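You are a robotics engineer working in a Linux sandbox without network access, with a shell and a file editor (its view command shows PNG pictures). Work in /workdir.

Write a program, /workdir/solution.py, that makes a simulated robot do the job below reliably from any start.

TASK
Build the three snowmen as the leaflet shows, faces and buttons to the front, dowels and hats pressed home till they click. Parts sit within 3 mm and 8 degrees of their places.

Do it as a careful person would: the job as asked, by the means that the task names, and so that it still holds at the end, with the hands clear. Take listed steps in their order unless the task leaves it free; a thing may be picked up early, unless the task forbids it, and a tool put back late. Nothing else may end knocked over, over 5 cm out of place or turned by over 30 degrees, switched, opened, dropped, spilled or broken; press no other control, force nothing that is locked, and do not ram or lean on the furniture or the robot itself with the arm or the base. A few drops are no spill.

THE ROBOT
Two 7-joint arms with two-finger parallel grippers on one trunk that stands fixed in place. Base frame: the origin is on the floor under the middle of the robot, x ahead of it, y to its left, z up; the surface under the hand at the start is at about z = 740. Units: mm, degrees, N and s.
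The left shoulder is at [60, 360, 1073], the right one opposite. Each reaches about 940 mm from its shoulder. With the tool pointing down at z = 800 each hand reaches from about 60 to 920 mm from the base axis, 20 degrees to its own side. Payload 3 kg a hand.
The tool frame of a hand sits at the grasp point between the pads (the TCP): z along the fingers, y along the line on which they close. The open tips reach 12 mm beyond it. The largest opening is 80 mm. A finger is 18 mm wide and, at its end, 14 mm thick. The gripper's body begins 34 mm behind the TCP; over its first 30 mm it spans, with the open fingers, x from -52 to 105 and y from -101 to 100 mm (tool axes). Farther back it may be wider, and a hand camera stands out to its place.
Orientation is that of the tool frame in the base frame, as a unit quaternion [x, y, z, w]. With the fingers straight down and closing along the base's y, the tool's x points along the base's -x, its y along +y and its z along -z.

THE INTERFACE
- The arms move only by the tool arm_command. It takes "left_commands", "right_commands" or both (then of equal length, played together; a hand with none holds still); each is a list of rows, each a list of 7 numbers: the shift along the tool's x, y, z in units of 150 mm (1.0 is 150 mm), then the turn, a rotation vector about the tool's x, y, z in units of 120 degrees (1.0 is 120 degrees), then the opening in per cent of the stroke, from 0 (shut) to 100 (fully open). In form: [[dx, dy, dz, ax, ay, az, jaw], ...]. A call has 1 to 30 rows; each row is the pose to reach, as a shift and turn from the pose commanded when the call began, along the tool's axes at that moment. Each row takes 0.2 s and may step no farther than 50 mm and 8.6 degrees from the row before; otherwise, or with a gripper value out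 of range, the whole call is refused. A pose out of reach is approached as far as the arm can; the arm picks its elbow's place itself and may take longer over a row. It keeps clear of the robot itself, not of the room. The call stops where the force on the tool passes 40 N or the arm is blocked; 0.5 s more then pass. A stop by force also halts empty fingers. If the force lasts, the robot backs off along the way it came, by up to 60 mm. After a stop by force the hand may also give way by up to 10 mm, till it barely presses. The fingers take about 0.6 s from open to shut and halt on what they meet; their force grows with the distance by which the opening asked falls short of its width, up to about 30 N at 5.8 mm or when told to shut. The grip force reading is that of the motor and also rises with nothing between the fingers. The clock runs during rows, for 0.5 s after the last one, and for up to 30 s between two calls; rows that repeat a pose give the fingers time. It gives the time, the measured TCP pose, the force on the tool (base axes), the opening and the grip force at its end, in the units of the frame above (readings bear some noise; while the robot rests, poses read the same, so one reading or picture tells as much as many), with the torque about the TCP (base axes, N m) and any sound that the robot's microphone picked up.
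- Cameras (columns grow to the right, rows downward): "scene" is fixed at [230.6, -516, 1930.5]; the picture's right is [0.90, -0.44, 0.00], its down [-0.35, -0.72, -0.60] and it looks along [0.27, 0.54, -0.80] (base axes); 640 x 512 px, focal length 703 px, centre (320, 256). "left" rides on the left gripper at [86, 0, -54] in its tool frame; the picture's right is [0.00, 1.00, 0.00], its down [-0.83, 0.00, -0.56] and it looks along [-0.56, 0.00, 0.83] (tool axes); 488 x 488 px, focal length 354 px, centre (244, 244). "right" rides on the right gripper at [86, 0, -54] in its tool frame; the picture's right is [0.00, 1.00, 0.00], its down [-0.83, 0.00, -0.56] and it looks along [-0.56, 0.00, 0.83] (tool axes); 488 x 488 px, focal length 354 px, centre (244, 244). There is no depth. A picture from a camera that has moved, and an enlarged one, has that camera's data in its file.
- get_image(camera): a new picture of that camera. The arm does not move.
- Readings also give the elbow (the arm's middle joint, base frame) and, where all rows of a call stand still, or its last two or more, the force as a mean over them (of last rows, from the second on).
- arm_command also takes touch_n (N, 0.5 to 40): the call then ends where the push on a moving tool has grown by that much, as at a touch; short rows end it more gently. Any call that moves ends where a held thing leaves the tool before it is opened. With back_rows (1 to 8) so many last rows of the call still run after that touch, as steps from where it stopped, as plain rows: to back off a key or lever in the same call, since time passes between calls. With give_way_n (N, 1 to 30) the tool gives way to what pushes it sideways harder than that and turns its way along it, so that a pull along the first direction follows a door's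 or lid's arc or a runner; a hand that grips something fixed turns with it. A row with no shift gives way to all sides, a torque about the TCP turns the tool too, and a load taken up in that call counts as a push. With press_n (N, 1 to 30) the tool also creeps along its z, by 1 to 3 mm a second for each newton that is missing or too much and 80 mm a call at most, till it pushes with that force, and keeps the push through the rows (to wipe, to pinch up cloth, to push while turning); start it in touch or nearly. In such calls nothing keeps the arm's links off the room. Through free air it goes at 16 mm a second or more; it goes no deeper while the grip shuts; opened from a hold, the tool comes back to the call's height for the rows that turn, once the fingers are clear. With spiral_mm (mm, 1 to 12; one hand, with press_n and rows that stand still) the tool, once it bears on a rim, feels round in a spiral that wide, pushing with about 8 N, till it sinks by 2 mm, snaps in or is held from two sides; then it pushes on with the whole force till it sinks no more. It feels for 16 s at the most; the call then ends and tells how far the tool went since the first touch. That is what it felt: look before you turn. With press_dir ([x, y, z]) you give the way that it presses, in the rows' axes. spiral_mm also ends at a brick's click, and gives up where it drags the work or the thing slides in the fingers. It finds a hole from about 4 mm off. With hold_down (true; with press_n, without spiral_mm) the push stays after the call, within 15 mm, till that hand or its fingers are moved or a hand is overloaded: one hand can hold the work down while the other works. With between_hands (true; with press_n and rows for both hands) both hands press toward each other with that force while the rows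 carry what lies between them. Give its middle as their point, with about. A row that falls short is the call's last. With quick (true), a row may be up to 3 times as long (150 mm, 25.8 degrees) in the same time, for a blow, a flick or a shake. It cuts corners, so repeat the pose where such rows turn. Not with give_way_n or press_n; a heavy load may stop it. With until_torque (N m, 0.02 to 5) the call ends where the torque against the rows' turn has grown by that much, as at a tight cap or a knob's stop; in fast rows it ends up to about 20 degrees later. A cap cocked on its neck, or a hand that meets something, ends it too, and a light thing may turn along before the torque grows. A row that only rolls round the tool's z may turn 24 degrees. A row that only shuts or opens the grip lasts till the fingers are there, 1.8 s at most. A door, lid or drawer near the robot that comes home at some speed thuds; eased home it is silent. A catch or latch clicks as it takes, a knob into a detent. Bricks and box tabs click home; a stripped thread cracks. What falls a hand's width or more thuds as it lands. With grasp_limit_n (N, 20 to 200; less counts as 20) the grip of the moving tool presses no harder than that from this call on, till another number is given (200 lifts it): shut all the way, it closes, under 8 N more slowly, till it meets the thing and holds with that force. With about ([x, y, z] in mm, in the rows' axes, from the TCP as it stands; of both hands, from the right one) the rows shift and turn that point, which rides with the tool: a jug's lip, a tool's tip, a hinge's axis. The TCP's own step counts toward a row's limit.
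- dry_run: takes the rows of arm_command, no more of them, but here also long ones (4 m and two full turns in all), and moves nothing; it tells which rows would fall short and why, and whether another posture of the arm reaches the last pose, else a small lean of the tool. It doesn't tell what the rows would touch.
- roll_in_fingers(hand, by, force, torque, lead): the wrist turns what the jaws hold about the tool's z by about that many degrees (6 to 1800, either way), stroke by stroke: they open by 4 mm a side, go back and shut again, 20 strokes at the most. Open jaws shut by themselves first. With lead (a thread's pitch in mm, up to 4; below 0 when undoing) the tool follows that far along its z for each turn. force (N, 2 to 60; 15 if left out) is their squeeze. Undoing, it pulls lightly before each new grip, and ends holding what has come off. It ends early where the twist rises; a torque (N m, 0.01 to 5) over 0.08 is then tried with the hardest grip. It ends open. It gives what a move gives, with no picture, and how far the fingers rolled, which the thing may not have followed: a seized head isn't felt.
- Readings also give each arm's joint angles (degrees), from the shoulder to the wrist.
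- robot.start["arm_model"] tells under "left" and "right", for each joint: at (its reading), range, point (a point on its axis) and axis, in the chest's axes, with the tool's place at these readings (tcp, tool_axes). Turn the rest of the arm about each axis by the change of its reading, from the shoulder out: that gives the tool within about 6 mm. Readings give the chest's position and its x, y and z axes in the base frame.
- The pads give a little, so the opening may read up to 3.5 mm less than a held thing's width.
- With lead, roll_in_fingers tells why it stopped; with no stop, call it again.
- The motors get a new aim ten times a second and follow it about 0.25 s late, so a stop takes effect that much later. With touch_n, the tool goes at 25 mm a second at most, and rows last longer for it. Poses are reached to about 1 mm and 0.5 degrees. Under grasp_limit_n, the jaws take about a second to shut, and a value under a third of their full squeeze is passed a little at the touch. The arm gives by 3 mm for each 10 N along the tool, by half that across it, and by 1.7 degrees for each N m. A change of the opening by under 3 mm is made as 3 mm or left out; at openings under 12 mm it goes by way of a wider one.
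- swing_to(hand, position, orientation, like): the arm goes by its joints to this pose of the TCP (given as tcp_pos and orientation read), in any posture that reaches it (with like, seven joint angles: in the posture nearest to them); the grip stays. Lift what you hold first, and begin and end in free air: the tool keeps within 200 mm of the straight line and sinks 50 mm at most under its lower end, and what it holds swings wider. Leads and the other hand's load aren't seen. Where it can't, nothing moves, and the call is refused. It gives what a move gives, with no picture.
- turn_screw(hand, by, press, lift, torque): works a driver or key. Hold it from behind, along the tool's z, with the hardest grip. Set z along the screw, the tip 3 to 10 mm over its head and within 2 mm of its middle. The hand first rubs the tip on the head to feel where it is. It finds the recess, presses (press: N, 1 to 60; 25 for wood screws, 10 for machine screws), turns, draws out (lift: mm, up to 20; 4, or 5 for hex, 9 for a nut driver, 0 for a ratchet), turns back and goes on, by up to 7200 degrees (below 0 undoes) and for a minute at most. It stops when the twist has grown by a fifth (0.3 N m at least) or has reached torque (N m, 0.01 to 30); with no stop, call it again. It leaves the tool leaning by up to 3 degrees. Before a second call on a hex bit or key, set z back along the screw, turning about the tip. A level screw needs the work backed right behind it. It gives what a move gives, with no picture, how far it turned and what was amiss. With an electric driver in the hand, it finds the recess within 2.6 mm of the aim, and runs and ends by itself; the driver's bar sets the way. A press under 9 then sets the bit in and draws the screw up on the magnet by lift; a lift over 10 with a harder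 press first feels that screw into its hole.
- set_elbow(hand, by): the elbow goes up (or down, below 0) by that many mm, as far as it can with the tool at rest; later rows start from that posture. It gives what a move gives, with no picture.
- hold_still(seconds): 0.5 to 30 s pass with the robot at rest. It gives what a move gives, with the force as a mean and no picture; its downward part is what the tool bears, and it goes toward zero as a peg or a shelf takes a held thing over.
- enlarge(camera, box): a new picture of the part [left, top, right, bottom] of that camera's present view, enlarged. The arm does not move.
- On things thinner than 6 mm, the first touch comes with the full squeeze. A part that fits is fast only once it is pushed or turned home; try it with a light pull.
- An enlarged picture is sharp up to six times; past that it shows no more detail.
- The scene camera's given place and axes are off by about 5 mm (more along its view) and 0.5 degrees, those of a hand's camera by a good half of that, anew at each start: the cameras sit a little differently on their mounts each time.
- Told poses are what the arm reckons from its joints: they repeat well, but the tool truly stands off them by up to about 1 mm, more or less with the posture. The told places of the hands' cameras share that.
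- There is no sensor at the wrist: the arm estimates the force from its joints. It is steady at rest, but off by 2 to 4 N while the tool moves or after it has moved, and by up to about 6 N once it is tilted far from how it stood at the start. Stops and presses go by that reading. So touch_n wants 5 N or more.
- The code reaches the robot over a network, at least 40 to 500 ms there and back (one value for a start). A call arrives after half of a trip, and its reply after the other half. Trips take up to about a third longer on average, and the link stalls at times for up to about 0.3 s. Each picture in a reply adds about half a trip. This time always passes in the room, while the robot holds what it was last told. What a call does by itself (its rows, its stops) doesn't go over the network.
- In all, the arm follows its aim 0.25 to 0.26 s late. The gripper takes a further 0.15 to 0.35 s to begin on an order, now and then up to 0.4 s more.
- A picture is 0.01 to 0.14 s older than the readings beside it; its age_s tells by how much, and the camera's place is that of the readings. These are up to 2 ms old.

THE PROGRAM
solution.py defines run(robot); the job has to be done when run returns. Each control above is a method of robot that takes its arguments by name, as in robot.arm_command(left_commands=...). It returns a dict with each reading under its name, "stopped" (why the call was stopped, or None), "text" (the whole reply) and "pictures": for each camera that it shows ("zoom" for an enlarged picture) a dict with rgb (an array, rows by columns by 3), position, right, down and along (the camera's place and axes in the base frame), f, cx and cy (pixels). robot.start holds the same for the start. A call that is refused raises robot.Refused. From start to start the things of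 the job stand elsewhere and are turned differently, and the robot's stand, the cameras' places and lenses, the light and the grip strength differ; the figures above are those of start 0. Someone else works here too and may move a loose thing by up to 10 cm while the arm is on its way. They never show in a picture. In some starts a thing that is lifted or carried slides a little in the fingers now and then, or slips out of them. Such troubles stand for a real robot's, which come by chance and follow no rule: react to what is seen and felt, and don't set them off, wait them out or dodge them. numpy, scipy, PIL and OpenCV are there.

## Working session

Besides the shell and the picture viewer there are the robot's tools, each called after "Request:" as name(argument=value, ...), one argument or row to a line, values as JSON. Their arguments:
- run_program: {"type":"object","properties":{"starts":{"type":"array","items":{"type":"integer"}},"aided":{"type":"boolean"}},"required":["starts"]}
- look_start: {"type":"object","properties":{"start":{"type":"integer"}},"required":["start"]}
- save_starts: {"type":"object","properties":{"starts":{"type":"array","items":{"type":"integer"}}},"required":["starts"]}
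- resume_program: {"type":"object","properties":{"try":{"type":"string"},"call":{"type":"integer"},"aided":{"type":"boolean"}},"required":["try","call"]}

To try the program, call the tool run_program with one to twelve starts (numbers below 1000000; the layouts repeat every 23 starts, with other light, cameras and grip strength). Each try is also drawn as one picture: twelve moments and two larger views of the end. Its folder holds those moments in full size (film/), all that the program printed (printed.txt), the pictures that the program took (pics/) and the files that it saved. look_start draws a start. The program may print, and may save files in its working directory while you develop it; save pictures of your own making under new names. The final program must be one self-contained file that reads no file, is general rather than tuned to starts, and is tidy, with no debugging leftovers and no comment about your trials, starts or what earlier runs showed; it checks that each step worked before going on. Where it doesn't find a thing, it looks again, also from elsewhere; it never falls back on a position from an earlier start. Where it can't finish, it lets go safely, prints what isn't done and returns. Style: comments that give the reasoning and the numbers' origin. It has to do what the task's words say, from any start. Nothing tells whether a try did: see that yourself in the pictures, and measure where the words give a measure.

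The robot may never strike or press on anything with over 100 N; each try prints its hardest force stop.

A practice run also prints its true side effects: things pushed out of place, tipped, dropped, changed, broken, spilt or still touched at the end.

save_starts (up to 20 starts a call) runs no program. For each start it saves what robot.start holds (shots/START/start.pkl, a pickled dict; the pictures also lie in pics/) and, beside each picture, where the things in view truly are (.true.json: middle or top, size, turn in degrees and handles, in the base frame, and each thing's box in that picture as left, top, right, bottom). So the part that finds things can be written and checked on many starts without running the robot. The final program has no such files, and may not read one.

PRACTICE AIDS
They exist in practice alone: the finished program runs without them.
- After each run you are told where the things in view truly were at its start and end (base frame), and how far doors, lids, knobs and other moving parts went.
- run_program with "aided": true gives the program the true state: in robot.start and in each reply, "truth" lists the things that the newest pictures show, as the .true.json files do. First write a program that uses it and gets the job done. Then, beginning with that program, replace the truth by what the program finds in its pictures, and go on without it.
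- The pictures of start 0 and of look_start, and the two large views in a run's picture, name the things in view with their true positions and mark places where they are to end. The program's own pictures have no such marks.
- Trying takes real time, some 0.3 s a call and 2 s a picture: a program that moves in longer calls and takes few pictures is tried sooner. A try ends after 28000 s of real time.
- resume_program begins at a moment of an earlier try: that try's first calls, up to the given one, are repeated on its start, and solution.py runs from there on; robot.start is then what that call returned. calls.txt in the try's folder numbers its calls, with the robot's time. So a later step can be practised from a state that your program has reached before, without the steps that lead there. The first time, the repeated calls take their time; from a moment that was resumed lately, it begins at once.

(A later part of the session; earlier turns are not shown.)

View /workdir/tmp/m0.png

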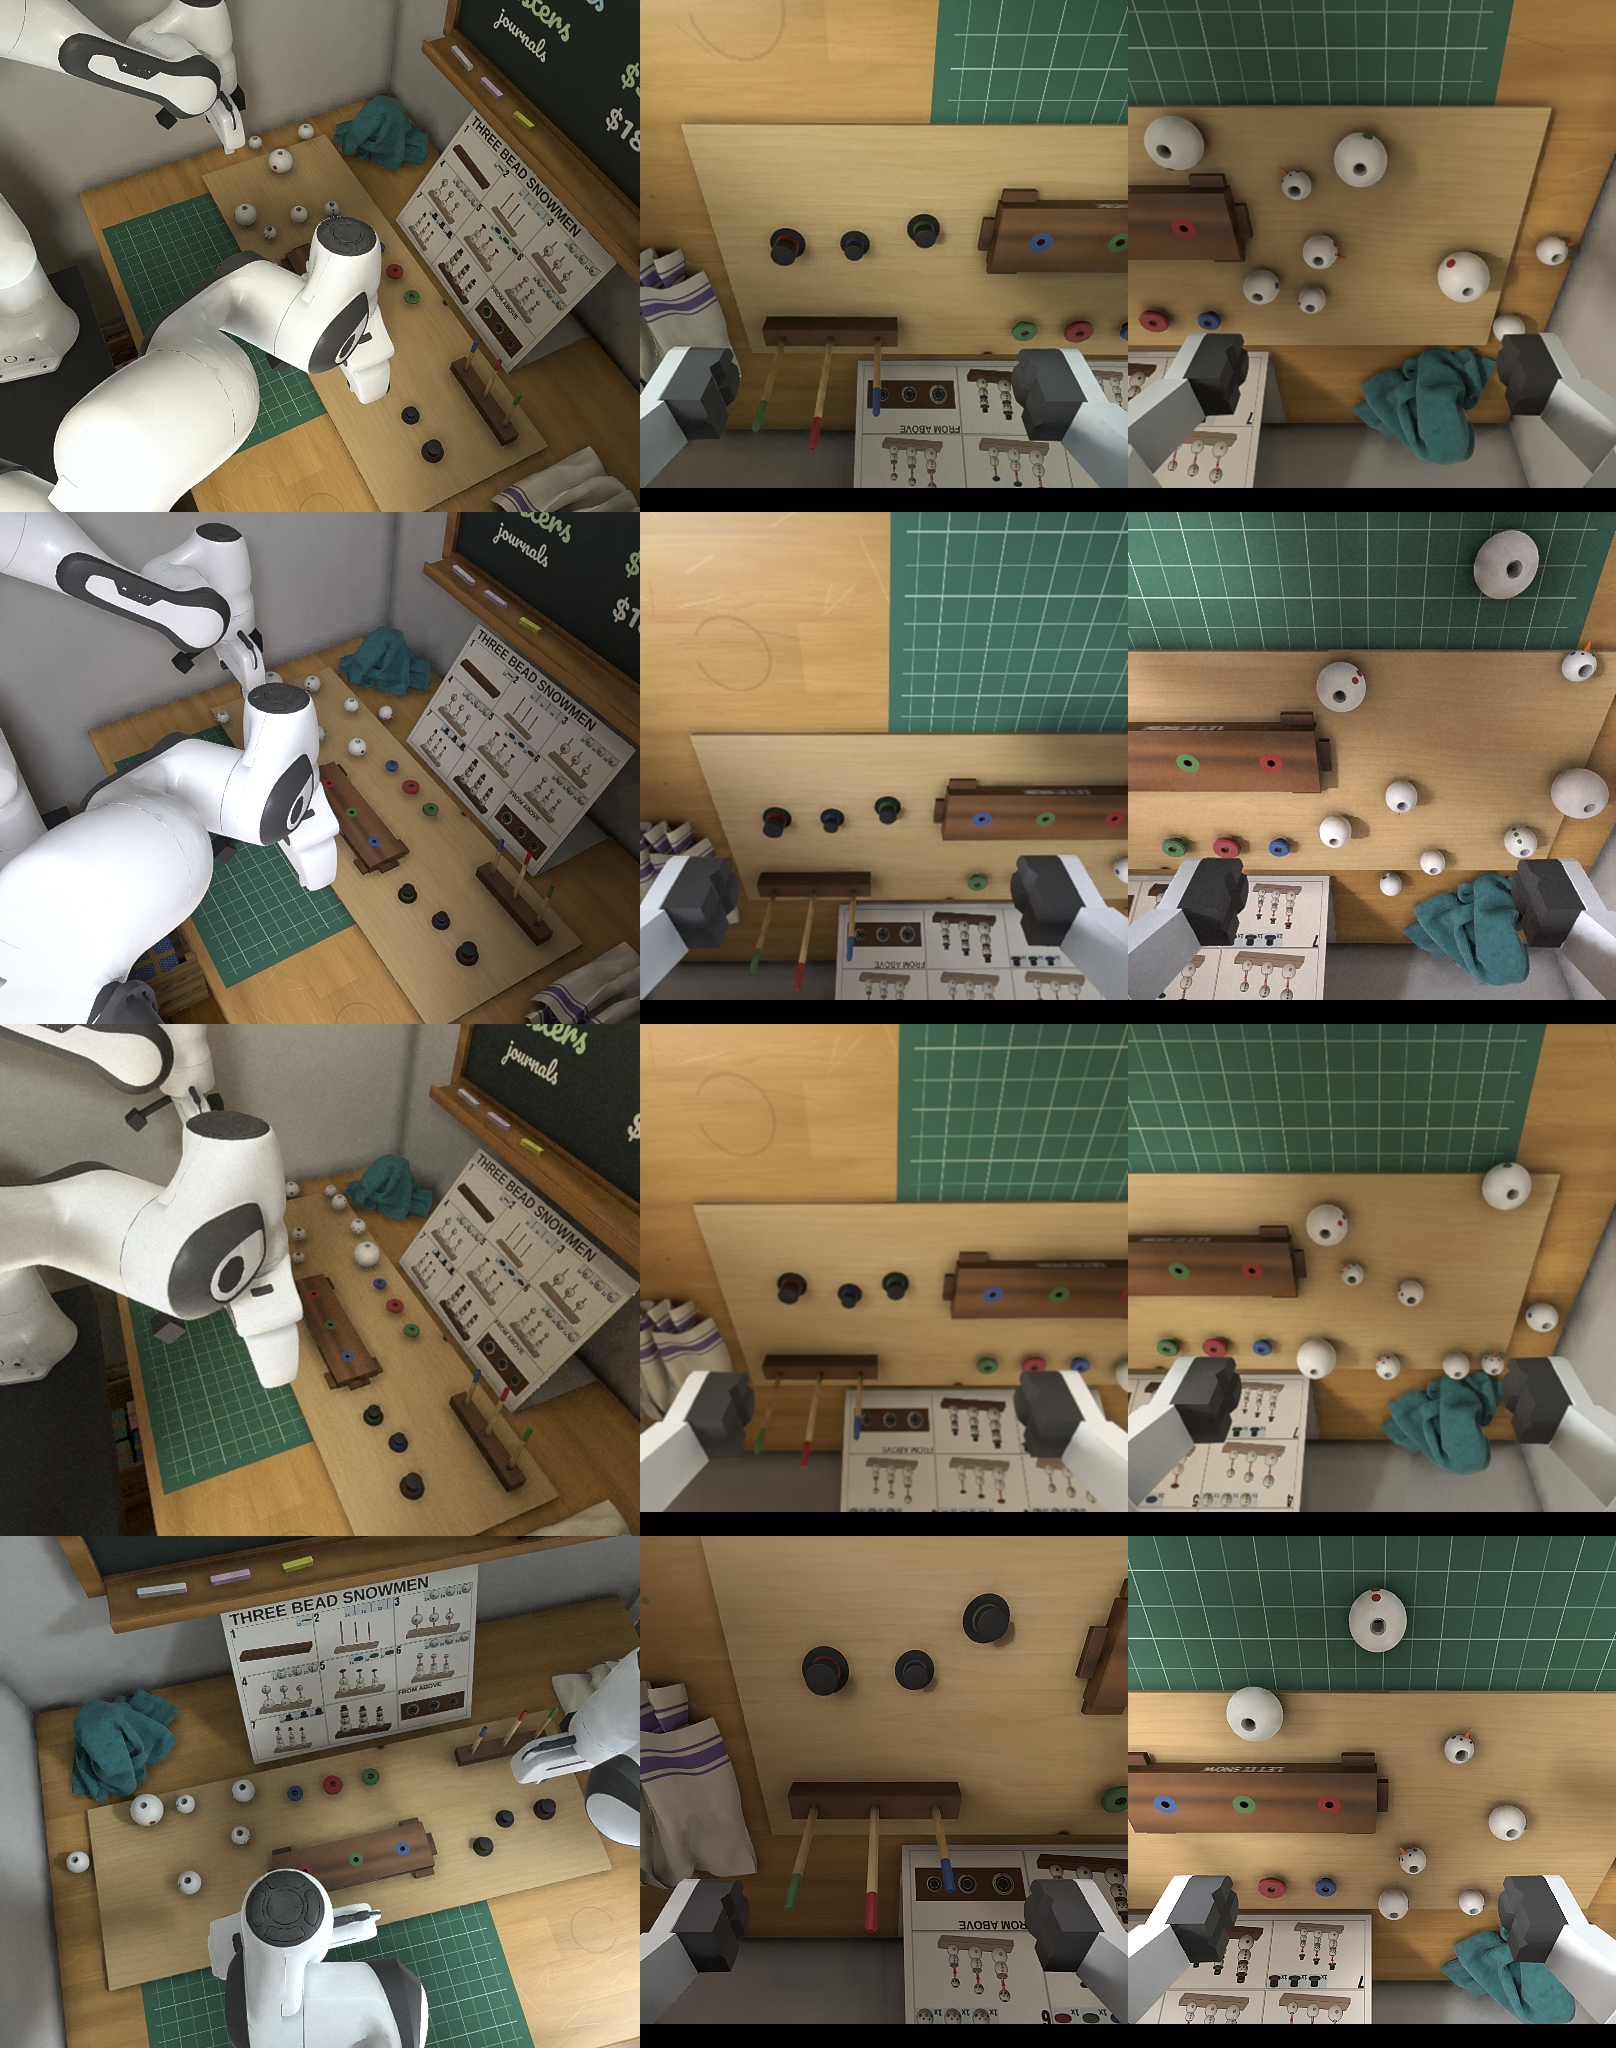

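```bash
cd /workdir; python3 - <<'E'
import json,pickle
import numpy as np
for s in range(23):
    T={}
    for c in ['scene','left','right']:
        for t in json.load(open(f'/workdir/shots/{s}/pics/000_{c}.true.json'))['things']: T[t['name']]=t
    st=pickle.load(open(f'shots/{s}/start.pkl','rb'))
    print(s,'ring',T['red scarf ring']['centre'],T['red scarf ring']['yaw'],'dowel',T['red tipped dowel']['centre'],'hats',[T[k]['centre'] for k in T if 'hat' in k], 'L',st['left_tcp_pos'],'R',st['right_tcp_pos'],st['chest position'],st['pictures']['scene']['position'],st['pictures']['left']['f'])
    B=np.array([t['centre'] for n,t in T.items() if 'ball' in n or 'belly' in n or 'head' in n]);print('      range',B.min(0),B.max(0))
    for n,t in sorted(T.items()):
        if t['tilt']!=0: print('      ',n,t['centre'],t['size'],t['yaw'],t['tilt'],t['foot_top_z'])
E
```

```text
0 ring [745.0, 176.0, 760.0] -90.0 dowel [745.0, -144.0, 830.0] hats [[615.0, -184.0, 762.0], [595.0, -34.0, 761.0]] L [497.0, 454.8, 1016.0] R [478.8, -78.5, 1025.0] [0.1, -0.1, 1073.1] [ 230.6 -516.  1930.5] 353.6
      range [511. 280. 754.] [762. 662. 774.]
1 ring [795.0, 176.0, 760.0] -90.0 dowel [795.0, -144.0, 830.0] hats [[665.0, -184.0, 762.0], [645.0, -34.0, 761.0]] L [515.2, 372.8, 1024.1] R [408.0, -44.0, 1047.1] [0.0, 0.1, 1073.0] [ 161.2 -575.9 1825.5] 353.6
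      range [462. 324. 753.] [881. 602. 774.]
       green buttoned ball [462.0, 476.0, 761.0] [47.0, 47.0, 42.0] 109.0 180 [740.0, 782.0]
       green cheeked head [881.0, 394.0, 753.0] [31.0, 42.0, 28.0] 95.0 67 [724.0, 781.0]
2 ring [745.0, 176.0, 760.0] -90.0 dowel [745.0, -144.0, 830.0] hats [[597.0, -168.0, 762.0], [595.0, -34.0, 761.0]] L [437.9, 409.1, 1068.5] R [407.4, -46.3, 1059.9] [0.0, 0.0, 1072.9] [ 332.2 -446.1 1556.6] 353.6
      range [491. 328. 758.] [775. 644. 774.]
3 ring [745.0, 126.0, 760.0] -90.0 dowel [745.0, -194.0, 830.0] hats [[615.0, -234.0, 762.0], [575.0, -105.0, 761.0]] L [454.4, 253.9, 1006.0] R [606.3, -184.0, 996.9] [0.0, 0.1, 1072.8] [ 356.4  251.5 1855.1] 353.6
      range [422. 152. 756.] [770. 594. 774.]
4 ring [795.0, 126.0, 760.0] -90.0 dowel [795.0, -194.0, 830.0] hats [[665.0, -234.0, 762.0], [645.0, -84.0, 761.0]] L [450.3, 349.1, 1029.5] R [633.8, -135.7, 1030.1] [-0.0, 0.1, 1073.0] [ 398.   329.7 1813. ] 353.6
      range [539. 344. 758.] [884. 545. 774.]
5 ring [795.0, 176.0, 760.0] -90.0 dowel [795.0, -144.0, 830.0] hats [[665.0, -184.0, 762.0], [645.0, -34.0, 761.0]] L [415.1, 375.1, 1057.5] R [480.7, -65.5, 997.0] [-0.0, 0.1, 1073.0] [ 393.6  -20.6 1822.9] 353.6
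      range [548. 343. 755.] [844. 652. 770.]
6 ring [795.0, 226.0, 760.0] -90.0 dowel [795.0, -94.0, 830.0] hats [[665.0, -134.0, 762.0], [645.0, 16.0, 761.0]] L [391.3, 457.3, 1042.6] R [576.1, 3.1, 1094.9] [0.1, -0.0, 1073.0] [ 336.5  391.3 1836. ] 353.6
      range [537. 301. 754.] [888. 693. 774.]
       green cheeked head [888.0, 410.0, 754.0] [31.0, 42.0, 28.0] 148.0 113 [729.0, 778.0]
7 ring [795.0, 226.0, 760.0] -90.0 dowel [795.0, -94.0, 830.0] hats [[665.0, -134.0, 762.0], [649.0, 3.0, 761.0]] L [518.5, 464.8, 1086.6] R [409.7, -29.9, 1089.4] [0.1, 0.2, 1073.0] [ 386.1  100.3 1848.6] 353.6
      range [540. 279. 754.] [850. 701. 774.]
8 ring [745.0, 126.0, 760.0] -90.0 dowel [745.0, -194.0, 830.0] hats [[615.0, -234.0, 762.0], [595.0, -84.0, 761.0]] L [491.9, 311.2, 1067.1] R [644.7, -131.3, 1047.6] [-0.0, -0.1, 1072.9] [ 122.5 -640.1 1073. ] 353.6
      range [448. 219. 751.] [763. 598. 774.]
       blue cheeked head [448.0, 418.0, 751.0] [27.0, 38.0, 25.0] -138.0 113 [725.0, 776.0]
9 ring [795.0, 126.0, 760.0] -90.0 dowel [795.0, -194.0, 830.0] hats [[645.0, -220.0, 762.0], [645.0, -84.0, 761.0]] L [420.2, 316.4, 1037.5] R [577.8, -121.8, 1001.8] [0.1, 0.0, 1073.1] [ 411.1  457.  1833.6] 353.6
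      range [495. 131. 754.] [830. 612. 774.]
10 ring [795.0, 176.0, 760.0] -90.0 dowel [795.0, -144.0, 830.0] hats [[665.0, -184.0, 762.0], [645.0, -56.0, 761.0]] L [529.9, 399.2, 1086.8] R [668.9, -151.8, 1089.2] [0.2, 0.1, 1072.9] [ 408.8  338.3 1874.7] 353.6
      range [546. 231. 755.] [829. 648. 774.]
11 ring [745.0, 126.0, 760.0] -90.0 dowel [745.0, -194.0, 830.0] hats [[615.0, -234.0, 762.0], [581.0, -90.0, 761.0]] L [495.8, 333.1, 994.0] R [607.5, -108.2, 1057.1] [0.2, -0.0, 1073.1] [ 330.4  429.  1832.8] 353.6
      range [499. 318. 756.] [797. 627. 770.]
       blue buttoned belly [709.0, 627.0, 756.0] [32.0, 32.0, 29.0] 53.0 90 [738.0, 774.0]
12 ring [795.0, 126.0, 760.0] -90.0 dowel [795.0, -194.0, 830.0] hats [[665.0, -234.0, 762.0], [645.0, -84.0, 761.0]] L [454.8, 307.2, 1083.4] R [608.2, -154.2, 1049.0] [-0.2, 0.0, 1072.9] [ 175.5  344.7 2147.3] 353.6
      range [551. 261. 755.] [846. 630. 774.]
       red cheeked head [804.0, 630.0, 755.0] [36.0, 47.0, 33.0] 71.0 139 [724.0, 785.0]
13 ring [795.0, 126.0, 760.0] -90.0 dowel [795.0, -194.0, 830.0] hats [[652.0, -232.0, 762.0], [645.0, -84.0, 761.0]] L [557.6, 353.7, 1098.9] R [542.6, -165.6, 1075.5] [0.1, -0.1, 1073.2] [ 450.6  -83.4 1800. ] 353.6
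      range [398. 198. 753.] [881. 557. 774.]
       green cheeked head [881.0, 334.0, 753.0] [31.0, 42.0, 28.0] 81.0 67 [724.0, 781.0]
14 ring [795.0, 176.0, 760.0] -90.0 dowel [795.0, -144.0, 830.0] hats [[665.0, -184.0, 762.0], [655.0, -40.0, 761.0]] L [447.1, 408.8, 1037.3] R [480.3, -69.1, 1011.7] [-0.1, -0.4, 1073.0] [ 390.8  -69.6 1783. ] 353.6
      range [475. 183. 756.] [875. 584. 774.]
       blue buttoned belly [875.0, 390.0, 756.0] [32.0, 32.0, 29.0] 145.0 67 [732.0, 780.0]
15 ring [745.0, 126.0, 760.0] -90.0 dowel [745.0, -194.0, 830.0] hats [[601.0, -241.0, 762.0], [595.0, -84.0, 761.0]] L [523.8, 445.0, 1036.3] R [531.2, -101.1, 1084.0] [0.1, -0.2, 1073.0] [ 245.7 -140.3 2144.7] 353.6
      range [405. 290. 756.] [828. 602. 774.]
       blue buttoned belly [828.0, 290.0, 756.0] [32.0, 32.0, 29.0] 156.0 42 [732.0, 780.0]
       green buttoned ball [405.0, 497.0, 761.0] [47.0, 47.0, 42.0] 48.0 180 [740.0, 782.0]
16 ring [795.0, 176.0, 760.0] -90.0 dowel [795.0, -144.0, 830.0] hats [[665.0, -184.0, 762.0], [645.0, -34.0, 761.0]] L [491.2, 457.3, 998.9] R [541.8, -33.0, 1056.5] [0.2, -0.0, 1073.1] [ 414.5   -2.6 1818.9] 353.6
      range [458. 308. 760.] [810. 579. 774.]
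       red buttoned belly [458.0, 384.0, 760.0] [45.0, 45.0, 40.0] 20.0 180 [740.0, 780.0]
17 ring [795.0, 126.0, 760.0] -90.0 dowel [795.0, -194.0, 830.0] hats [[665.0, -234.0, 762.0], [645.0, -84.0, 761.0]] L [440.0, 365.8, 1082.2] R [654.2, -181.4, 994.6] [-0.1, -0.1, 1072.9] [ 371.5  235.4 1871.5] 353.6
      range [497. 235. 761.] [836. 612. 769.]
       red buttoned ball [734.0, 612.0, 767.0] [55.0, 55.0, 49.0] 3.0 90 [732.0, 803.0]
18 ring [745.0, 176.0, 760.0] -90.0 dowel [745.0, -144.0, 830.0] hats [[615.0, -184.0, 762.0], [603.0, -25.0, 761.0]] L [391.7, 360.0, 1031.3] R [516.9, -7.4, 1019.5] [0.1, 0.0, 1073.0] [ 198.6 -550.5 1269.9] 353.6
      range [401. 214. 752.] [763. 650. 774.]
19 ring [795.0, 126.0, 760.0] -90.0 dowel [795.0, -194.0, 830.0] hats [[665.0, -234.0, 762.0], [640.0, -94.0, 761.0]] L [476.8, 404.9, 1007.1] R [479.1, -73.8, 994.6] [-0.0, 0.0, 1073.0] [ 392.  -398.4 1625.3] 353.6
      range [417. 268. 757.] [831. 598. 774.]
       red buttoned belly [417.0, 548.0, 762.0] [45.0, 45.0, 40.0] 74.0 41 [729.0, 796.0]
20 ring [745.0, 176.0, 760.0] -90.0 dowel [745.0, -144.0, 830.0] hats [[615.0, -184.0, 762.0], [595.0, -34.0, 761.0]] L [504.8, 432.7, 1069.6] R [531.9, -91.1, 1020.8] [0.0, 0.1, 1073.1] [ 374.6 -111.1 1783.7] 353.6
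      range [467. 317. 761.] [782. 608. 774.]
       red buttoned belly [467.0, 548.0, 762.0] [45.0, 45.0, 40.0] -21.0 9 [737.0, 786.0]
21 ring [745.0, 126.0, 760.0] -90.0 dowel [745.0, -194.0, 830.0] hats [[615.0, -234.0, 762.0], [607.0, -103.0, 761.0]] L [530.7, 348.6, 1088.7] R [479.4, -75.6, 1039.9] [-0.0, -0.0, 1073.0] [ 393.  -381.4 1684.8] 353.6
      range [491. 320. 757.] [725. 623. 770.]
       green buttoned belly [725.0, 623.0, 757.0] [38.0, 38.0, 34.0] -18.0 180 [740.0, 774.0]
22 ring [745.0, 226.0, 760.0] -90.0 dowel [745.0, -94.0, 830.0] hats [[615.0, -134.0, 762.0], [577.0, 26.0, 761.0]] L [417.3, 338.1, 1092.9] R [589.6, -20.2, 1048.9] [0.1, -0.1, 1073.1] [ 333.9  529.6 1778.7] 353.6
      range [419. 359. 756.] [871. 693. 770.]
       green buttoned belly [871.0, 441.0, 757.0] [38.0, 38.0, 34.0] 76.0 180 [740.0, 774.0]
       red buttoned belly [419.0, 359.0, 760.0] [45.0, 45.0, 40.0] -165.0 180 [740.0, 780.0]
```

View /workdir/tmp/m4.png

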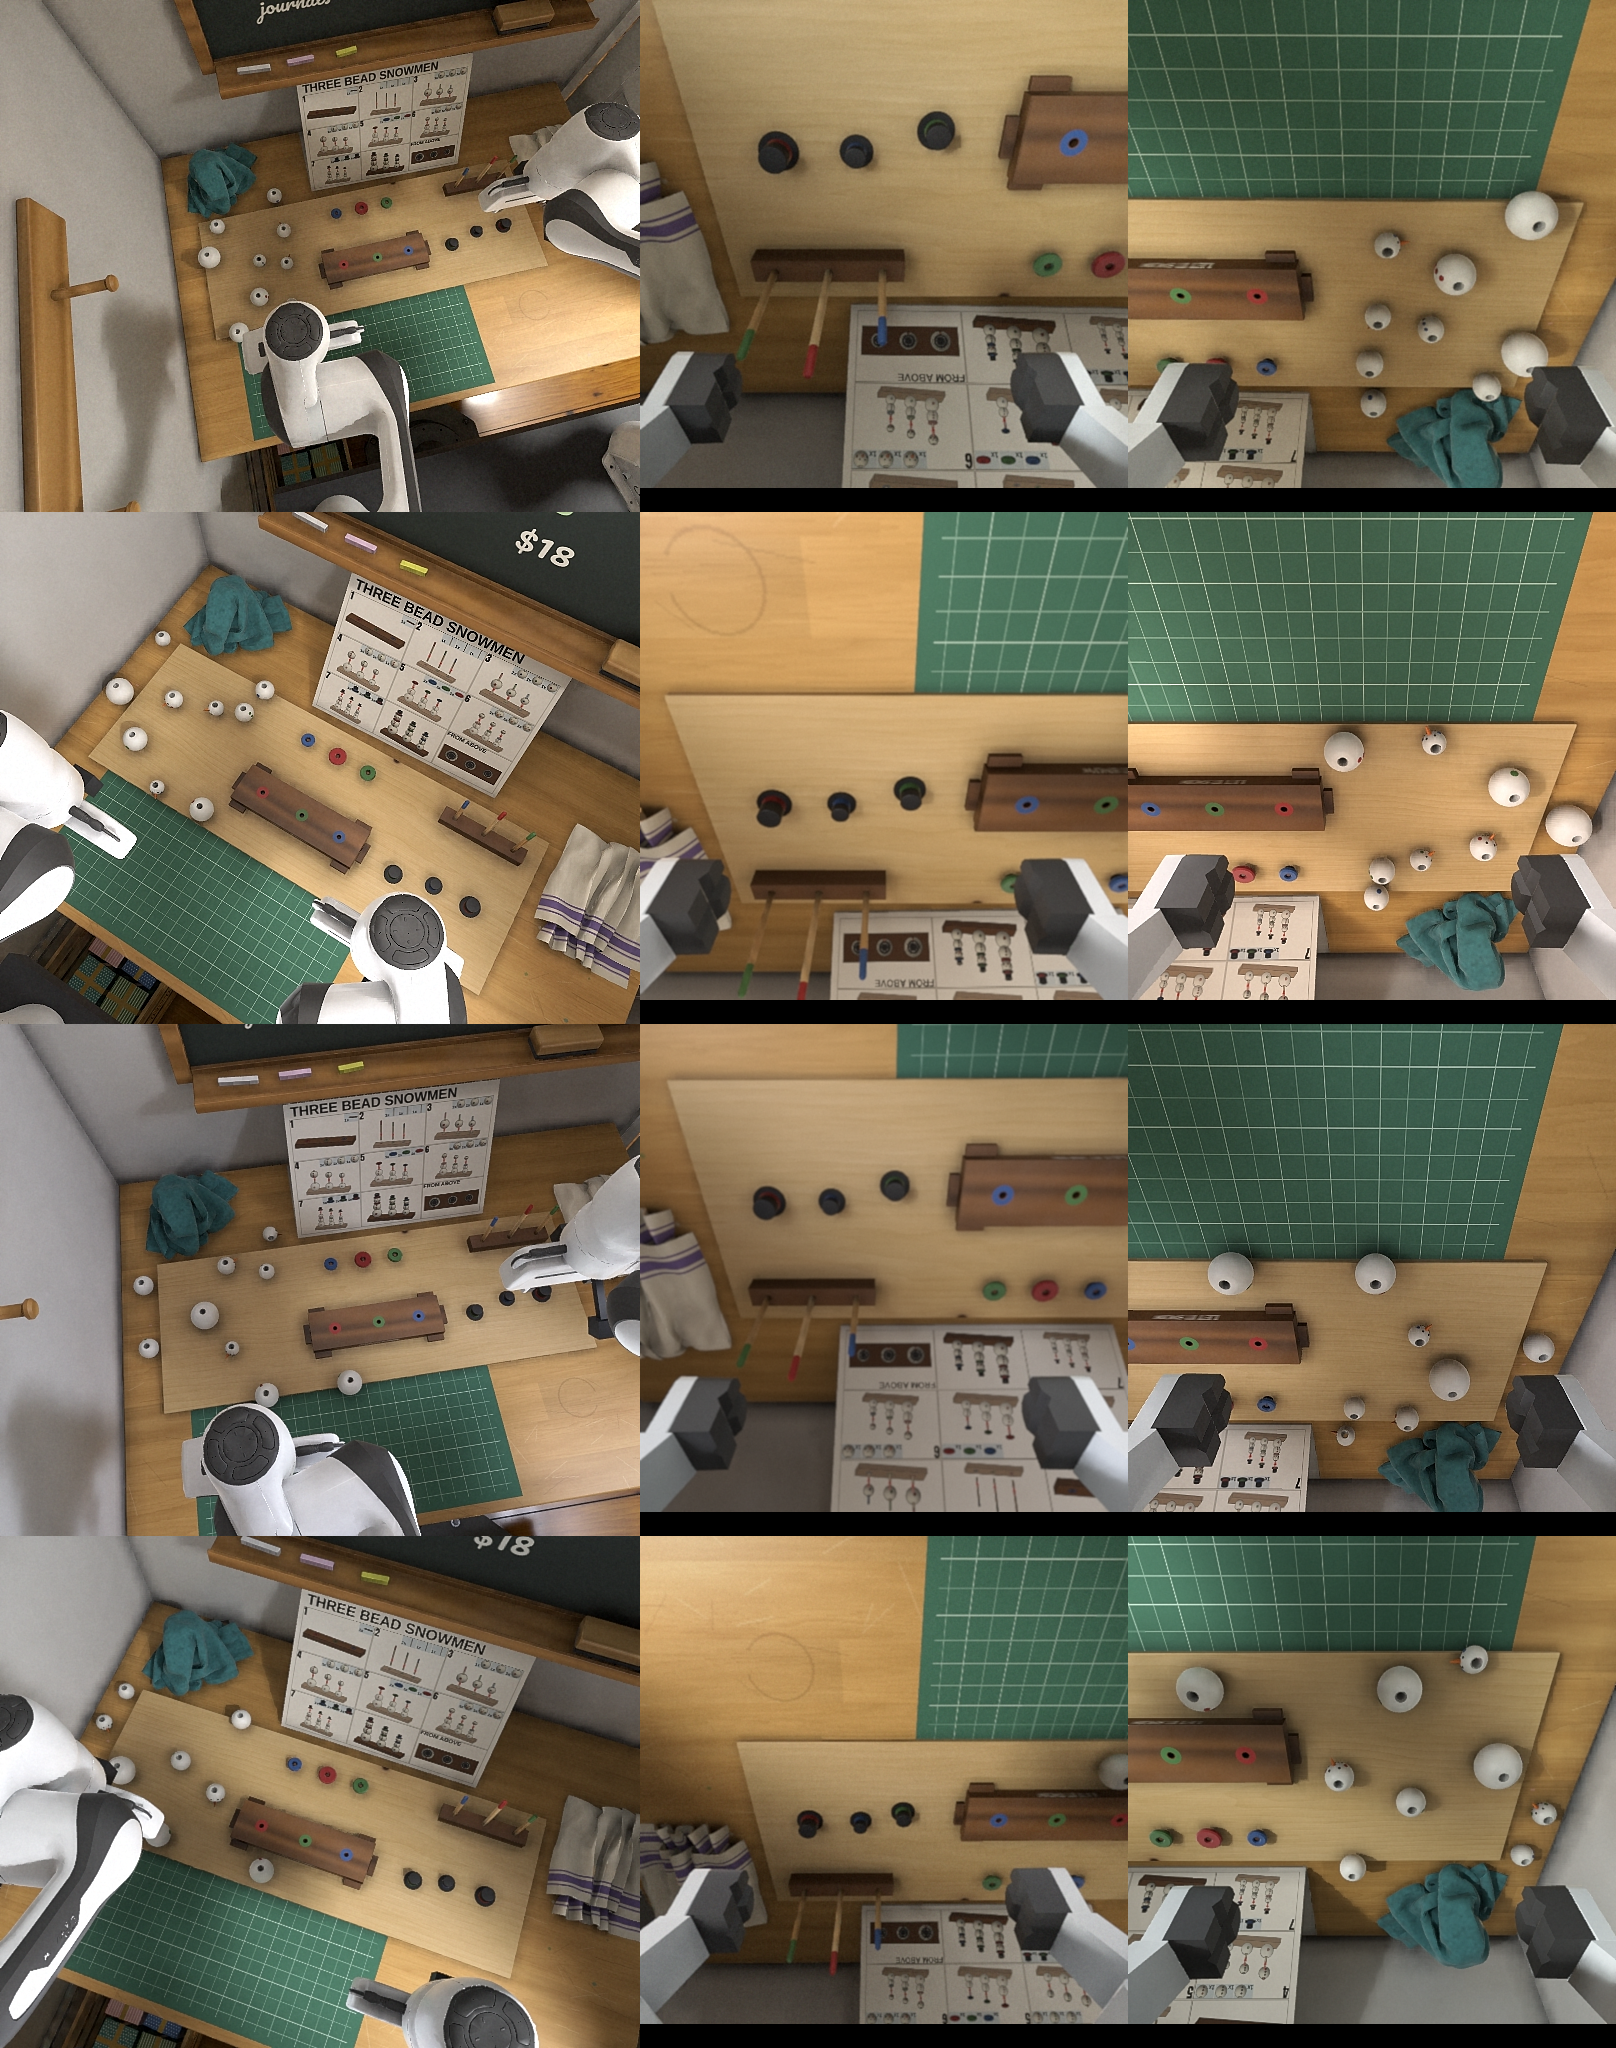

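Request:
look_start(
  start=3,
)

```text
t: 0.0
left_tcp_pos: [454.4, 253.9, 1006.0]
left_orientation: [0.0, 1.0, 0.0, -0.001]
left_force: [0.0, 0.0, 0.0]
left_moment: [0.0, 0.0, 0.0]
left_grip_width: 79.9
left_finger_force: 0.1
left_joint angles: [8.0, -19.2, 7.1, 149.4, 3.1, 49.8, 12.6]
left_elbow: [32.0, 354.1, 1397.9]
right_tcp_pos: [606.3, -184.0, 996.9]
right_orientation: [0.0, 1.0, 0.0, 0.0]
right_force: [0.0, 0.0, 0.0]
right_moment: [0.0, 0.0, 0.0]
right_grip_width: 79.9
right_finger_force: 0.1
right_joint angles: [12.2, 9.1, 5.8, 118.4, -1.2, 52.6, 18.7]
right_elbow: [186.0, -324.0, 1372.0]
chest position: [0.0, 0.1, 1072.8]
chest axes: [[1.0, 0.0, 0.0], [0.0, 1.0, 0.0], [0.0, 0.0, 1.0]]
pictures: runs/003_start3/pics/000_scene.png, runs/003_start3/pics/000_right.png, runs/003_start3/pics/000_left.png
```

View /workdir/runs/003_start3/pics/000_scene.png

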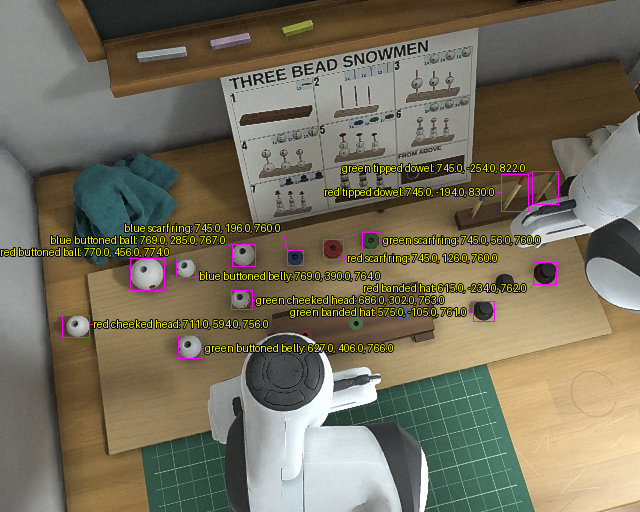

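```bash
cd /workdir; cat > solution.py <<'E'
import numpy as np
from PIL import Image
def run(robot):
    for i,b in enumerate([[210,20,490,240],[215,70,325,160],[300,55,410,145],[380,45,490,135],[225,120,335,210],[305,105,415,195],[380,95,490,185],[235,155,345,245],[315,140,425,230],[380,130,490,220]]):
        r=robot.enlarge(camera='scene',box=b)
        print(r['text'], {k:(v if k!='rgb' else v.shape) for k,v in r['pictures']['zoom'].items()})
    r=robot.enlarge(camera='left',box=[290,170,370,250])
    print(r['text'], {k:(v if k!='rgb' else v.shape) for k,v in r['pictures']['zoom'].items()})
    r=robot.enlarge(camera='left',box=[0,0,488,488])
    print(r['text'], {k:(v if k!='rgb' else v.shape) for k,v in r['pictures']['zoom'].items()})
    r=robot.enlarge(camera='left',box=[0,200,270,320])
    print(r['text'], {k:(v if k!='rgb' else v.shape) for k,v in r['pictures']['zoom'].items()})
    r=robot.enlarge(camera='right',box=[140,40,400,200])
    r=robot.enlarge(camera='right',box=[130,220,350,410])
    r=robot.arm_command(left_commands=[[0,0,0.1,0,0,0,100]])
    print(r['text'], r.keys(), r['pictures'].keys())
    r=robot.get_image(camera='left')
    print(r['text'], r.keys(), r['pictures'].keys())
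    r=robot.dry_run(left_commands=[[-3,0,1,0,0,0,100],[-4,0,1,0,0,0,100]])
    print(r)
    print([m for m in dir(robot) if not m.startswith('_')])
E
```

```text
(no output)
```

Request:
run_program(
  starts=[3],
  aided=true,
)

```text
start 3: the program ran to its end; ended at 9 s after 18 calls; force stops 0; side effects: none; picture: runs/004_start3/film.png
truly, at the start (base frame, mm): red buttoned ball middle [770.0, 456.0, 774.0], turned -77.0 degrees; red buttoned belly middle [422.0, 260.0, 760.0], turned -85.0 degrees; red scarf ring middle [745.0, 126.0, 760.0], turned -90.0 degrees; red cheeked head middle [711.0, 594.0, 756.0], turned 159.0 degrees; green buttoned ball middle [497.0, 152.0, 770.0], turned 23.0 degrees; green buttoned belly middle [627.0, 406.0, 766.0], turned -168.0 degrees; green scarf ring middle [745.0, 56.0, 760.0], turned -90.0 degrees; green cheeked head middle [686.0, 302.0, 763.0], turned -50.0 degrees; blue buttoned ball middle [769.0, 285.0, 767.0], turned -172.0 degrees; blue buttoned belly middle [769.0, 390.0, 764.0], turned -168.0 degrees; blue scarf ring middle [745.0, 196.0, 760.0], turned -90.0 degrees; blue cheeked head middle [532.0, 343.0, 761.0], turned -109.0 degrees; red tipped dowel middle [745.0, -194.0, 830.0], turned -90.0 degrees; red banded hat middle [615.0, -234.0, 762.0], turned -90.0 degrees; green tipped dowel middle [745.0, -254.0, 822.0], turned -90.0 degrees; green banded hat middle [575.0, -105.0, 761.0], turned 140.0 degrees
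truly, at the end (base frame, mm): red buttoned ball middle [770.0, 456.0, 774.0], turned -77.0 degrees; red buttoned belly middle [422.0, 260.0, 760.0], turned -85.0 degrees; red scarf ring middle [745.0, 126.0, 760.0], turned -90.0 degrees; red cheeked head middle [711.0, 594.0, 756.0], turned 159.0 degrees; green buttoned ball middle [497.0, 152.0, 770.0], turned 23.0 degrees; green buttoned belly middle [627.0, 406.0, 766.0], turned -168.0 degrees; green scarf ring middle [745.0, 56.0, 760.0], turned -90.0 degrees; green cheeked head middle [686.0, 302.0, 763.0], turned -50.0 degrees; blue buttoned ball middle [769.0, 285.0, 767.0], turned -172.0 degrees; blue buttoned belly middle [769.0, 390.0, 764.0], turned -168.0 degrees; blue scarf ring middle [745.0, 196.0, 760.0], turned -90.0 degrees; blue cheeked head middle [532.0, 343.0, 761.0], turned -109.0 degrees; red tipped dowel middle [745.0, -194.0, 830.0], turned -90.0 degrees; red banded hat middle [615.0, -234.0, 762.0], turned -90.0 degrees; green tipped dowel middle [745.0, -254.0, 822.0], turned -90.0 degrees; green banded hat middle [575.0, -105.0, 761.0], turned 140.0 degrees
is stretched; short by 47.0 mm and 0.0 degrees; no clear posture reaches the last pose from here)', 'truth': [{'name': 'red buttoned ball', 'centre': [770.0, 456.0, 774.0], 'size': [55.0, 55.0, 49.0], 'yaw': -77.0, 'tilt': 0, 'foot_top_z': [749.0, 798.0]}, {'name': 'red buttoned belly', 'centre': [422.0, 260.0, 760.0], 'size': [45.0, 45.0, 40.0], 'yaw': -85.0, 'tilt': 0, 'foot_top_z': [740.0, 780.0]}, {'name': 'red scarf ring', 'centre': [745.0, 126.0, 760.0], 'size': [37.0, 35.0, 8.0], 'yaw': -90.0, 'tilt': 0, 'foot_top_z': [756.0, 764.0]}, {'name': 'red cheeked head', 'centre': [711.0, 594.0, 756.0], 'size': [36.0, 47.0, 33.0], 'yaw':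 159.0, 'tilt': 0, 'foot_top_z': [740.0, 773.0]}, {'name': 'green buttoned ball', 'centre': [497.0, 152.0, 770.0], 'size': [47.0, 47.0, 42.0], 'yaw': 23.0, 'tilt': 0, 'foot_top_z': [749.0, 791.0]}, {'name': 'green buttoned belly', 'centre': [627.0, 406.0, 766.0], 'size': [38.0, 38.0, 34.0], 'yaw': -168.0, 'tilt': 0, 'foot_top_z': [749.0, 783.0]}, {'name': 'green scarf ring', 'centre': [745.0, 56.0, 760.0], 'size': [32.0, 31.0, 8.0], 'yaw': -90.0, 'tilt': 0, 'foot_top_z': [756.0, 764.0]}, {'name': 'green cheeked head', 'centre': [686.0, 302.0, 763.0], 'size': [31.0, 42.0, 28.0], 'yaw': -50.0, 'tilt': 0, 'foot_top_z': [749.0, 777.0]}, {'name': 'blue buttoned ball', 'centre': [769.0, 285.0, 767.0], 'size': [39.0, 39.0, 35.0], 'yaw': -172.0, 'tilt': 0, 'foot_top_z': [749.0, 784.0]}, {'name': 'blue buttoned belly', 'centre': [769.0, 390.0, 764.0], 'size': [32.0, 32.0, 29.0], 'yaw': -168.0, 'tilt': 0, 'foot_top_z': [749.0, 778.0]}, {'name': 'blue scarf ring', 'centre': [745.0, 196.0, 760.0], 'size': [29.0, 27.0, 8.0], 'yaw': -90.0, 'tilt': 0, 'foot_top_z': [756.0, 764.0]}, {'name': 'blue cheeked head', 'centre': [532.0, 343.0, 761.0], 'size': [27.0, 38.0, 25.0], 'yaw': -109.0, 'tilt': 0, 'foot_top_z': [749.0, 774.0]}, {'name': 'red tipped dowel', 'centre': [745.0, -194.0, 830.0], 'size': [8.0, 8.0, 155.0], 'yaw': -90.0, 'tilt': 0, 'foot_top_z': [753.0, 908.0]}, {'name': 'red banded hat', 'centre': [615.0, -234.0, 762.0], 'size': [39.0, 37.0, 26.0], 'yaw': -90.0, 'tilt': 0, 'foot_top_z': [749.0, 775.0]}, {'name': 'green tipped dowel', 'centre': [745.0, -254.0, 822.0], 'size': [8.0, 8.0, 137.0], 'yaw': -90.0, 'tilt': 0, 'foot_top_z': [753.0, 890.0]}, {'name': 'green banded hat', 'centre': [575.0, -105.0, 761.0], 'size': [36.0, 34.0, 23.0], 'yaw': 140.0, 'tilt': 0, 'foot_top_z':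 [749.0, 772.0]}], 'pictures': {}}
['Refused', 'start']
```

```bash
cd /workdir; ls -la runs/004_start3 runs/004_start3/pics; cut -c1-600 runs/004_start3/printed.txt | head -120; cat runs/004_start3/calls.txt | cut -c1-200
```

```text
runs/004_start3:
total 900
drwxr-xr-x 4 agent agent   4096 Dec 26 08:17 .
drwxr-xr-x 4 agent agent   4096 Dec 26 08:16 ..
-rw-r--r-- 1 agent agent    303 Jan  1  1970 calls.txt
drwxr-xr-x 2 agent agent   4096 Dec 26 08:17 film
-rw-r--r-- 1 agent agent 884981 Jan  1  1970 film.png
drwxr-xr-x 2 agent agent   4096 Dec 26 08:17 pics
-rw-r--r-- 1 agent agent   7977 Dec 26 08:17 printed.txt
-rw-r--r-- 1 agent agent   1327 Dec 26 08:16 solution.py

runs/004_start3/pics:
total 7440
drwxr-xr-x 2 agent agent   4096 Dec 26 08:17 .
drwxr-xr-x 4 agent agent   4096 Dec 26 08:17 ..
-rw-r--r-- 1 agent agent    193 Jan  1  1970 000_left.json
-rw-r--r-- 1 agent agent 320437 Jan  1  1970 000_left.png
-rw-r--r-- 1 agent agent    194 Jan  1  1970 000_right.json
-rw-r--r-- 1 agent agent 283968 Jan  1  1970 000_right.png
-rw-r--r-- 1 agent agent    196 Jan  1  1970 000_scene.json
-rw-r--r-- 1 agent agent 507052 Jan  1  1970 000_scene.png
-rw-r--r-- 1 agent agent    197 Jan  1  1970 001_zoom.json
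-rw-r--r-- 1 agent agent 505386 Jan  1  1970 001_zoom.png
-rw-r--r-- 1 agent agent    198 Jan  1  1970 002_zoom.json
-rw-r--r-- 1 agent agent 465415 Jan  1  1970 002_zoom.png
-rw-r--r-- 1 agent agent    198 Jan  1  1970 003_zoom.json
-rw-r--r-- 1 agent agent 472277 Jan  1  1970 003_zoom.png
-rw-r--r-- 1 agent agent    199 Jan  1  1970 004_zoom.json
-rw-r--r-- 1 agent agent 470584 Jan  1  1970 004_zoom.png
-rw-r--r-- 1 agent agent    197 Jan  1  1970 005_zoom.json
-rw-r--r-- 1 agent agent 474250 Jan  1  1970 005_zoom.png
-rw-r--r-- 1 agent agent    196 Jan  1  1970 006_zoom.json
-rw-r--r-- 1 agent agent 484952 Jan  1  1970 006_zoom.png
-rw-r--r-- 1 agent agent    198 Jan  1  1970 007_zoom.json
-rw-r--r-- 1 agent agent 473216 Jan  1  1970 007_zoom.png
-rw-r--r-- 1 agent agent    196 Jan  1  1970 008_zoom.json
-rw-r--r-- 1 agent agent 464020 Jan  1  1970 008_zoom.png
-rw-r--r-- 1 agent agent    196 Jan  1  1970 009_zoom.json
-rw-r--r-- 1 agent agent 465048 Jan  1  1970 009_zoom.png
-rw-r--r-- 1 agent agent    198 Jan  1  1970 010_zoom.json
-rw-r--r-- 1 agent agent 455147 Jan  1  1970 010_zoom.png
-rw-r--r-- 1 agent agent    196 Jan  1  1970 011_zoom.json
-rw-r--r-- 1 agent agent 252341 Jan  1  1970 011_zoom.png
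-rw-r--r-- 1 agent agent    194 Jan  1  1970 013_zoom.json
-rw-r--r-- 1 agent agent 308463 Jan  1  1970 013_zoom.png
-rw-r--r-- 1 agent agent    194 Jan  1  1970 014_zoom.json
-rw-r--r-- 1 agent agent 280538 Jan  1  1970 014_zoom.png
-rw-r--r-- 1 agent agent    195 Jan  1  1970 015_zoom.json
-rw-r--r-- 1 agent agent 242981 Jan  1  1970 015_zoom.png
-rw-r--r-- 1 agent agent    194 Jan  1  1970 016_zoom.json
-rw-r--r-- 1 agent agent 249154 Jan  1  1970 016_zoom.png
-rw-r--r-- 1 agent agent    192 Jan  1  1970 018_left.json
-rw-r--r-- 1 agent agent 318109 Jan  1  1970 018_left.png
2.29 times; it has an f, cx and cy of its own {'position': array([ 356.4,  251.5, 1855.1]), 'right': array([-0.2328, -0.9725,  0.    ]), 'down': array([-0.9159,  0.2192, -0.3363]), 'along': array([ 0.327 , -0.0783, -0.9418]), 'f': 1472.3, 'cx': 251.4, 'cy': 544.0, 'age_s': 0.036, 'rgb': (512, 640, 3)}
5.69 times; it has an f, cx and cy of its own {'position': array([ 356.4,  251.5, 1855.1]), 'right': array([-0.2328, -0.9725,  0.    ]), 'down': array([-0.9159,  0.2192, -0.3363]), 'along': array([ 0.327 , -0.0783, -0.9418]), 'f': 3664.4, 'cx': 604.4, 'cy': 1058.1, 'age_s': 0.025, 'rgb': (512, 640, 3)}
5.69 times; it has an f, cx and cy of its own {'position': array([ 356.4,  251.5, 1855.1]), 'right': array([-0.2328, -0.9725,  0.    ]), 'down': array([-0.9159,  0.2192, -0.3363]), 'along': array([ 0.327 , -0.0783, -0.9418]), 'f': 3664.4, 'cx': 120.9, 'cy': 1143.5, 'age_s': 0.028, 'rgb': (512, 640, 3)}
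5.69 times; it has an f, cx and cy of its own {'position': array([ 356.4,  251.5, 1855.1]), 'right': array([-0.2328, -0.9725,  0.    ]), 'down': array([-0.9159,  0.2192, -0.3363]), 'along': array([ 0.327 , -0.0783, -0.9418]), 'f': 3664.4, 'cx': -334.2, 'cy': 1200.4, 'age_s': 0.044, 'rgb': (512, 640, 3)}
5.69 times; it has an f, cx and cy of its own {'position': array([ 356.4,  251.5, 1855.1]), 'right': array([-0.2328, -0.9725,  0.    ]), 'down': array([-0.9159,  0.2192, -0.3363]), 'along': array([ 0.327 , -0.0783, -0.9418]), 'f': 3664.4, 'cx': 547.6, 'cy': 773.7, 'age_s': 0.029, 'rgb': (512, 640, 3)}
5.69 times; it has an f, cx and cy of its own {'position': array([ 356.4,  251.5, 1855.1]), 'right': array([-0.2328, -0.9725,  0.    ]), 'down': array([-0.9159,  0.2192, -0.3363]), 'along': array([ 0.327 , -0.0783, -0.9418]), 'f': 3664.4, 'cx': 92.4, 'cy': 859.0, 'age_s': 0.042, 'rgb': (512, 640, 3)}
5.69 times; it has an f, cx and cy of its own {'position': array([ 356.4,  251.5, 1855.1]), 'right': array([-0.2328, -0.9725,  0.    ]), 'down': array([-0.9159,  0.2192, -0.3363]), 'along': array([ 0.327 , -0.0783, -0.9418]), 'f': 3664.4, 'cx': -334.2, 'cy': 915.9, 'age_s': 0.041, 'rgb': (512, 640, 3)}
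5.69 times; it has an f, cx and cy of its own {'position': array([ 356.4,  251.5, 1855.1]), 'right': array([-0.2328, -0.9725,  0.    ]), 'down': array([-0.9159,  0.2192, -0.3363]), 'along': array([ 0.327 , -0.0783, -0.9418]), 'f': 3664.4, 'cx': 490.7, 'cy': 574.6, 'age_s': 0.04, 'rgb': (512, 640, 3)}
5.69 times; it has an f, cx and cy of its own {'position': array([ 356.4,  251.5, 1855.1]), 'right': array([-0.2328, -0.9725,  0.    ]), 'down': array([-0.9159,  0.2192, -0.3363]), 'along': array([ 0.327 , -0.0783, -0.9418]), 'f': 3664.4, 'cx': 35.6, 'cy': 659.9, 'age_s': 0.019, 'rgb': (512, 640, 3)}
5.69 times; it has an f, cx and cy of its own {'position': array([ 356.4,  251.5, 1855.1]), 'right': array([-0.2328, -0.9725,  0.    ]), 'down': array([-0.9159,  0.2192, -0.3363]), 'along': array([ 0.327 , -0.0783, -0.9418]), 'f': 3664.4, 'cx': -334.2, 'cy': 716.8, 'age_s': 0.042, 'rgb': (512, 640, 3)}
6.10 times; it has an f, cx and cy of its own {'position': array([ 367.6,  254.2, 1060.8]), 'right': array([ 7.0e-04,  1.0e+00, -1.4e-03]), 'down': array([8.278e-01, 2.000e-04, 5.612e-01]), 'along': array([ 0.5612, -0.0015, -0.8278]), 'f': 2157.0, 'cx': -280.6, 'cy': 451.4, 'age_s': 0.031, 'rgb': (488, 488, 3)}
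1.00 times; it has an f, cx and cy of its own {'position': array([ 367.6,  254.2, 1060.8]), 'right': array([ 7.0e-04,  1.0e+00, -1.4e-03]), 'down': array([8.278e-01, 2.000e-04, 5.612e-01]), 'along': array([ 0.5612, -0.0015, -0.8278]), 'f': 353.6, 'cx': 244.0, 'cy': 244.0, 'age_s': 0.034, 'rgb': (488, 488, 3)}
1.81 times; it has an f, cx and cy of its own {'position': array([ 367.6,  254.2, 1060.8]), 'right': array([ 6.0e-04,  1.0e+00, -1.4e-03]), 'down': array([8.278e-01, 2.000e-04, 5.612e-01]), 'along': array([ 0.5612, -0.0015, -0.8278]), 'f': 639.1, 'cx': 441.0, 'cy': 215.1, 'age_s': 0.043, 'rgb': (488, 488, 3)}
t: 8.4
left_tcp_pos: [454.4, 254.0, 991.0]
left_orientation: [0.0, 1.0, 0.0, -0.001]
left_force: [-0.4, 1.8, 2.0]
left_moment: [-0.15, 0.04, 0.1]
left_grip_width: 79.9
left_finger_force: 0.0
left_joint angles: [7.9, -17.7, 7.2, 150.4, 3.1, 47.3, 12.7]
left_elbow: [41.0, 352.0, 1399.1]
right_tcp_pos: [606.2, -184.0, 997.0]
right_orientation: [0.0, 1.0, 0.0, 0.0]
right_force: [-0.2, 0.0, 0.0]
right_moment: [0.01, -0.03, 0.01]
right_grip_width: 79.9
right_finger_force: 0.0
right_joint angles: [12.2, 9.1, 5.8, 118.4, -1.2, 52.6, 18.7]
right_elbow: [186.0, -324.0, 1372.0]
left joints allow a turn about the tool's z of: [270.0, -150.0]
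chest position: [-0.1, 0.1, 1072.8]
chest axes: [[1.0, 0.0, 0.0001], [0.0, 1.0, 0.0], [-0.0001, 0.0, 1.0]] dict_keys(['stopped', 'text', 't', 'left_tcp_pos', 'left_orientation', 'left_force', 'left_moment', 'left_grip_width', 'left_finger_force', 'left_joint angles', 'left_elbow', 'right_tcp_pos', 'right_orientation', 'right_force', 'right_moment', 'right_grip_width', 'right_finger_force', 'right_joint angles', 'right_elbow', "left joints allow a turn about the tool's z of", 'chest position', 'chest axes', 'truth', 'pictures']) dict_keys([])
taken dict_keys(['stopped', 'text', 'taken', 'truth', 'pictures']) dict_keys(['left'])
{'stopped': None, 'text': 'left hand would fall short: row 1, 2 (row 1: the arm is stretched; short by 47.0 mm and 0.0 degrees; no clear posture reaches the last pose from here)', 'left hand would fall short': 'row 1, 2 (row 1: the arm is stretched; short by 47.0 mm and 0.0 degrees; no clear posture reaches the last pose from here)', 'truth': [{'name': 'red buttoned ball', 'centre': [770.0, 456.0, 774.0], 'size': [55.0, 55.0, 49.0], 'yaw': -77.0, 'tilt': 0, 'foot_top_z': [749.0, 798.0]}, {'name': 'red buttoned belly', 'centre': [422.0, 260.0, 760.0], 'size': [45.0, 45.0, 40.0], 'yaw': -85.0, '
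['Refused', 'start']
1 0.2 s enlarge
2 0.7 s enlarge
3 1.1 s enlarge
4 1.7 s enlarge
5 2.2 s enlarge
6 2.7 s enlarge
7 3.2 s enlarge
8 3.7 s enlarge
9 4.2 s enlarge
10 4.7 s enlarge
11 5.2 s enlarge
12 5.7 s enlarge
13 6.2 s enlarge
14 6.6 s enlarge
15 7.2 s enlarge
16 8.4 s arm_command
17 8.7 s get_image
18 9.2 s dry_run
```

```bash
cd /workdir; cat > tmp/grid.py <<'E'
import sys
from PIL import Image
out=sys.argv[1]; n=int(sys.argv[2]); fs=sys.argv[3:]
ims=[Image.open(f).convert('RGB') for f in fs]
w=max(i.width for i in ims);h=max(i.height for i in ims)
G=Image.new('RGB',(w*n,h*((len(ims)+n-1)//n)))
for k,i in enumerate(ims): G.paste(i,((k%n)*w,(k//n)*h))
G.save(out)
E
python3 tmp/grid.py tmp/g.png 3 runs/004_start3/pics/00[2-9]_zoom.png runs/004_start3/pics/010_zoom.png;python3 tmp/grid.py tmp/g2.png 2 runs/004_start3/pics/01[1-6]_zoom.png
```

```text
(no output)
```

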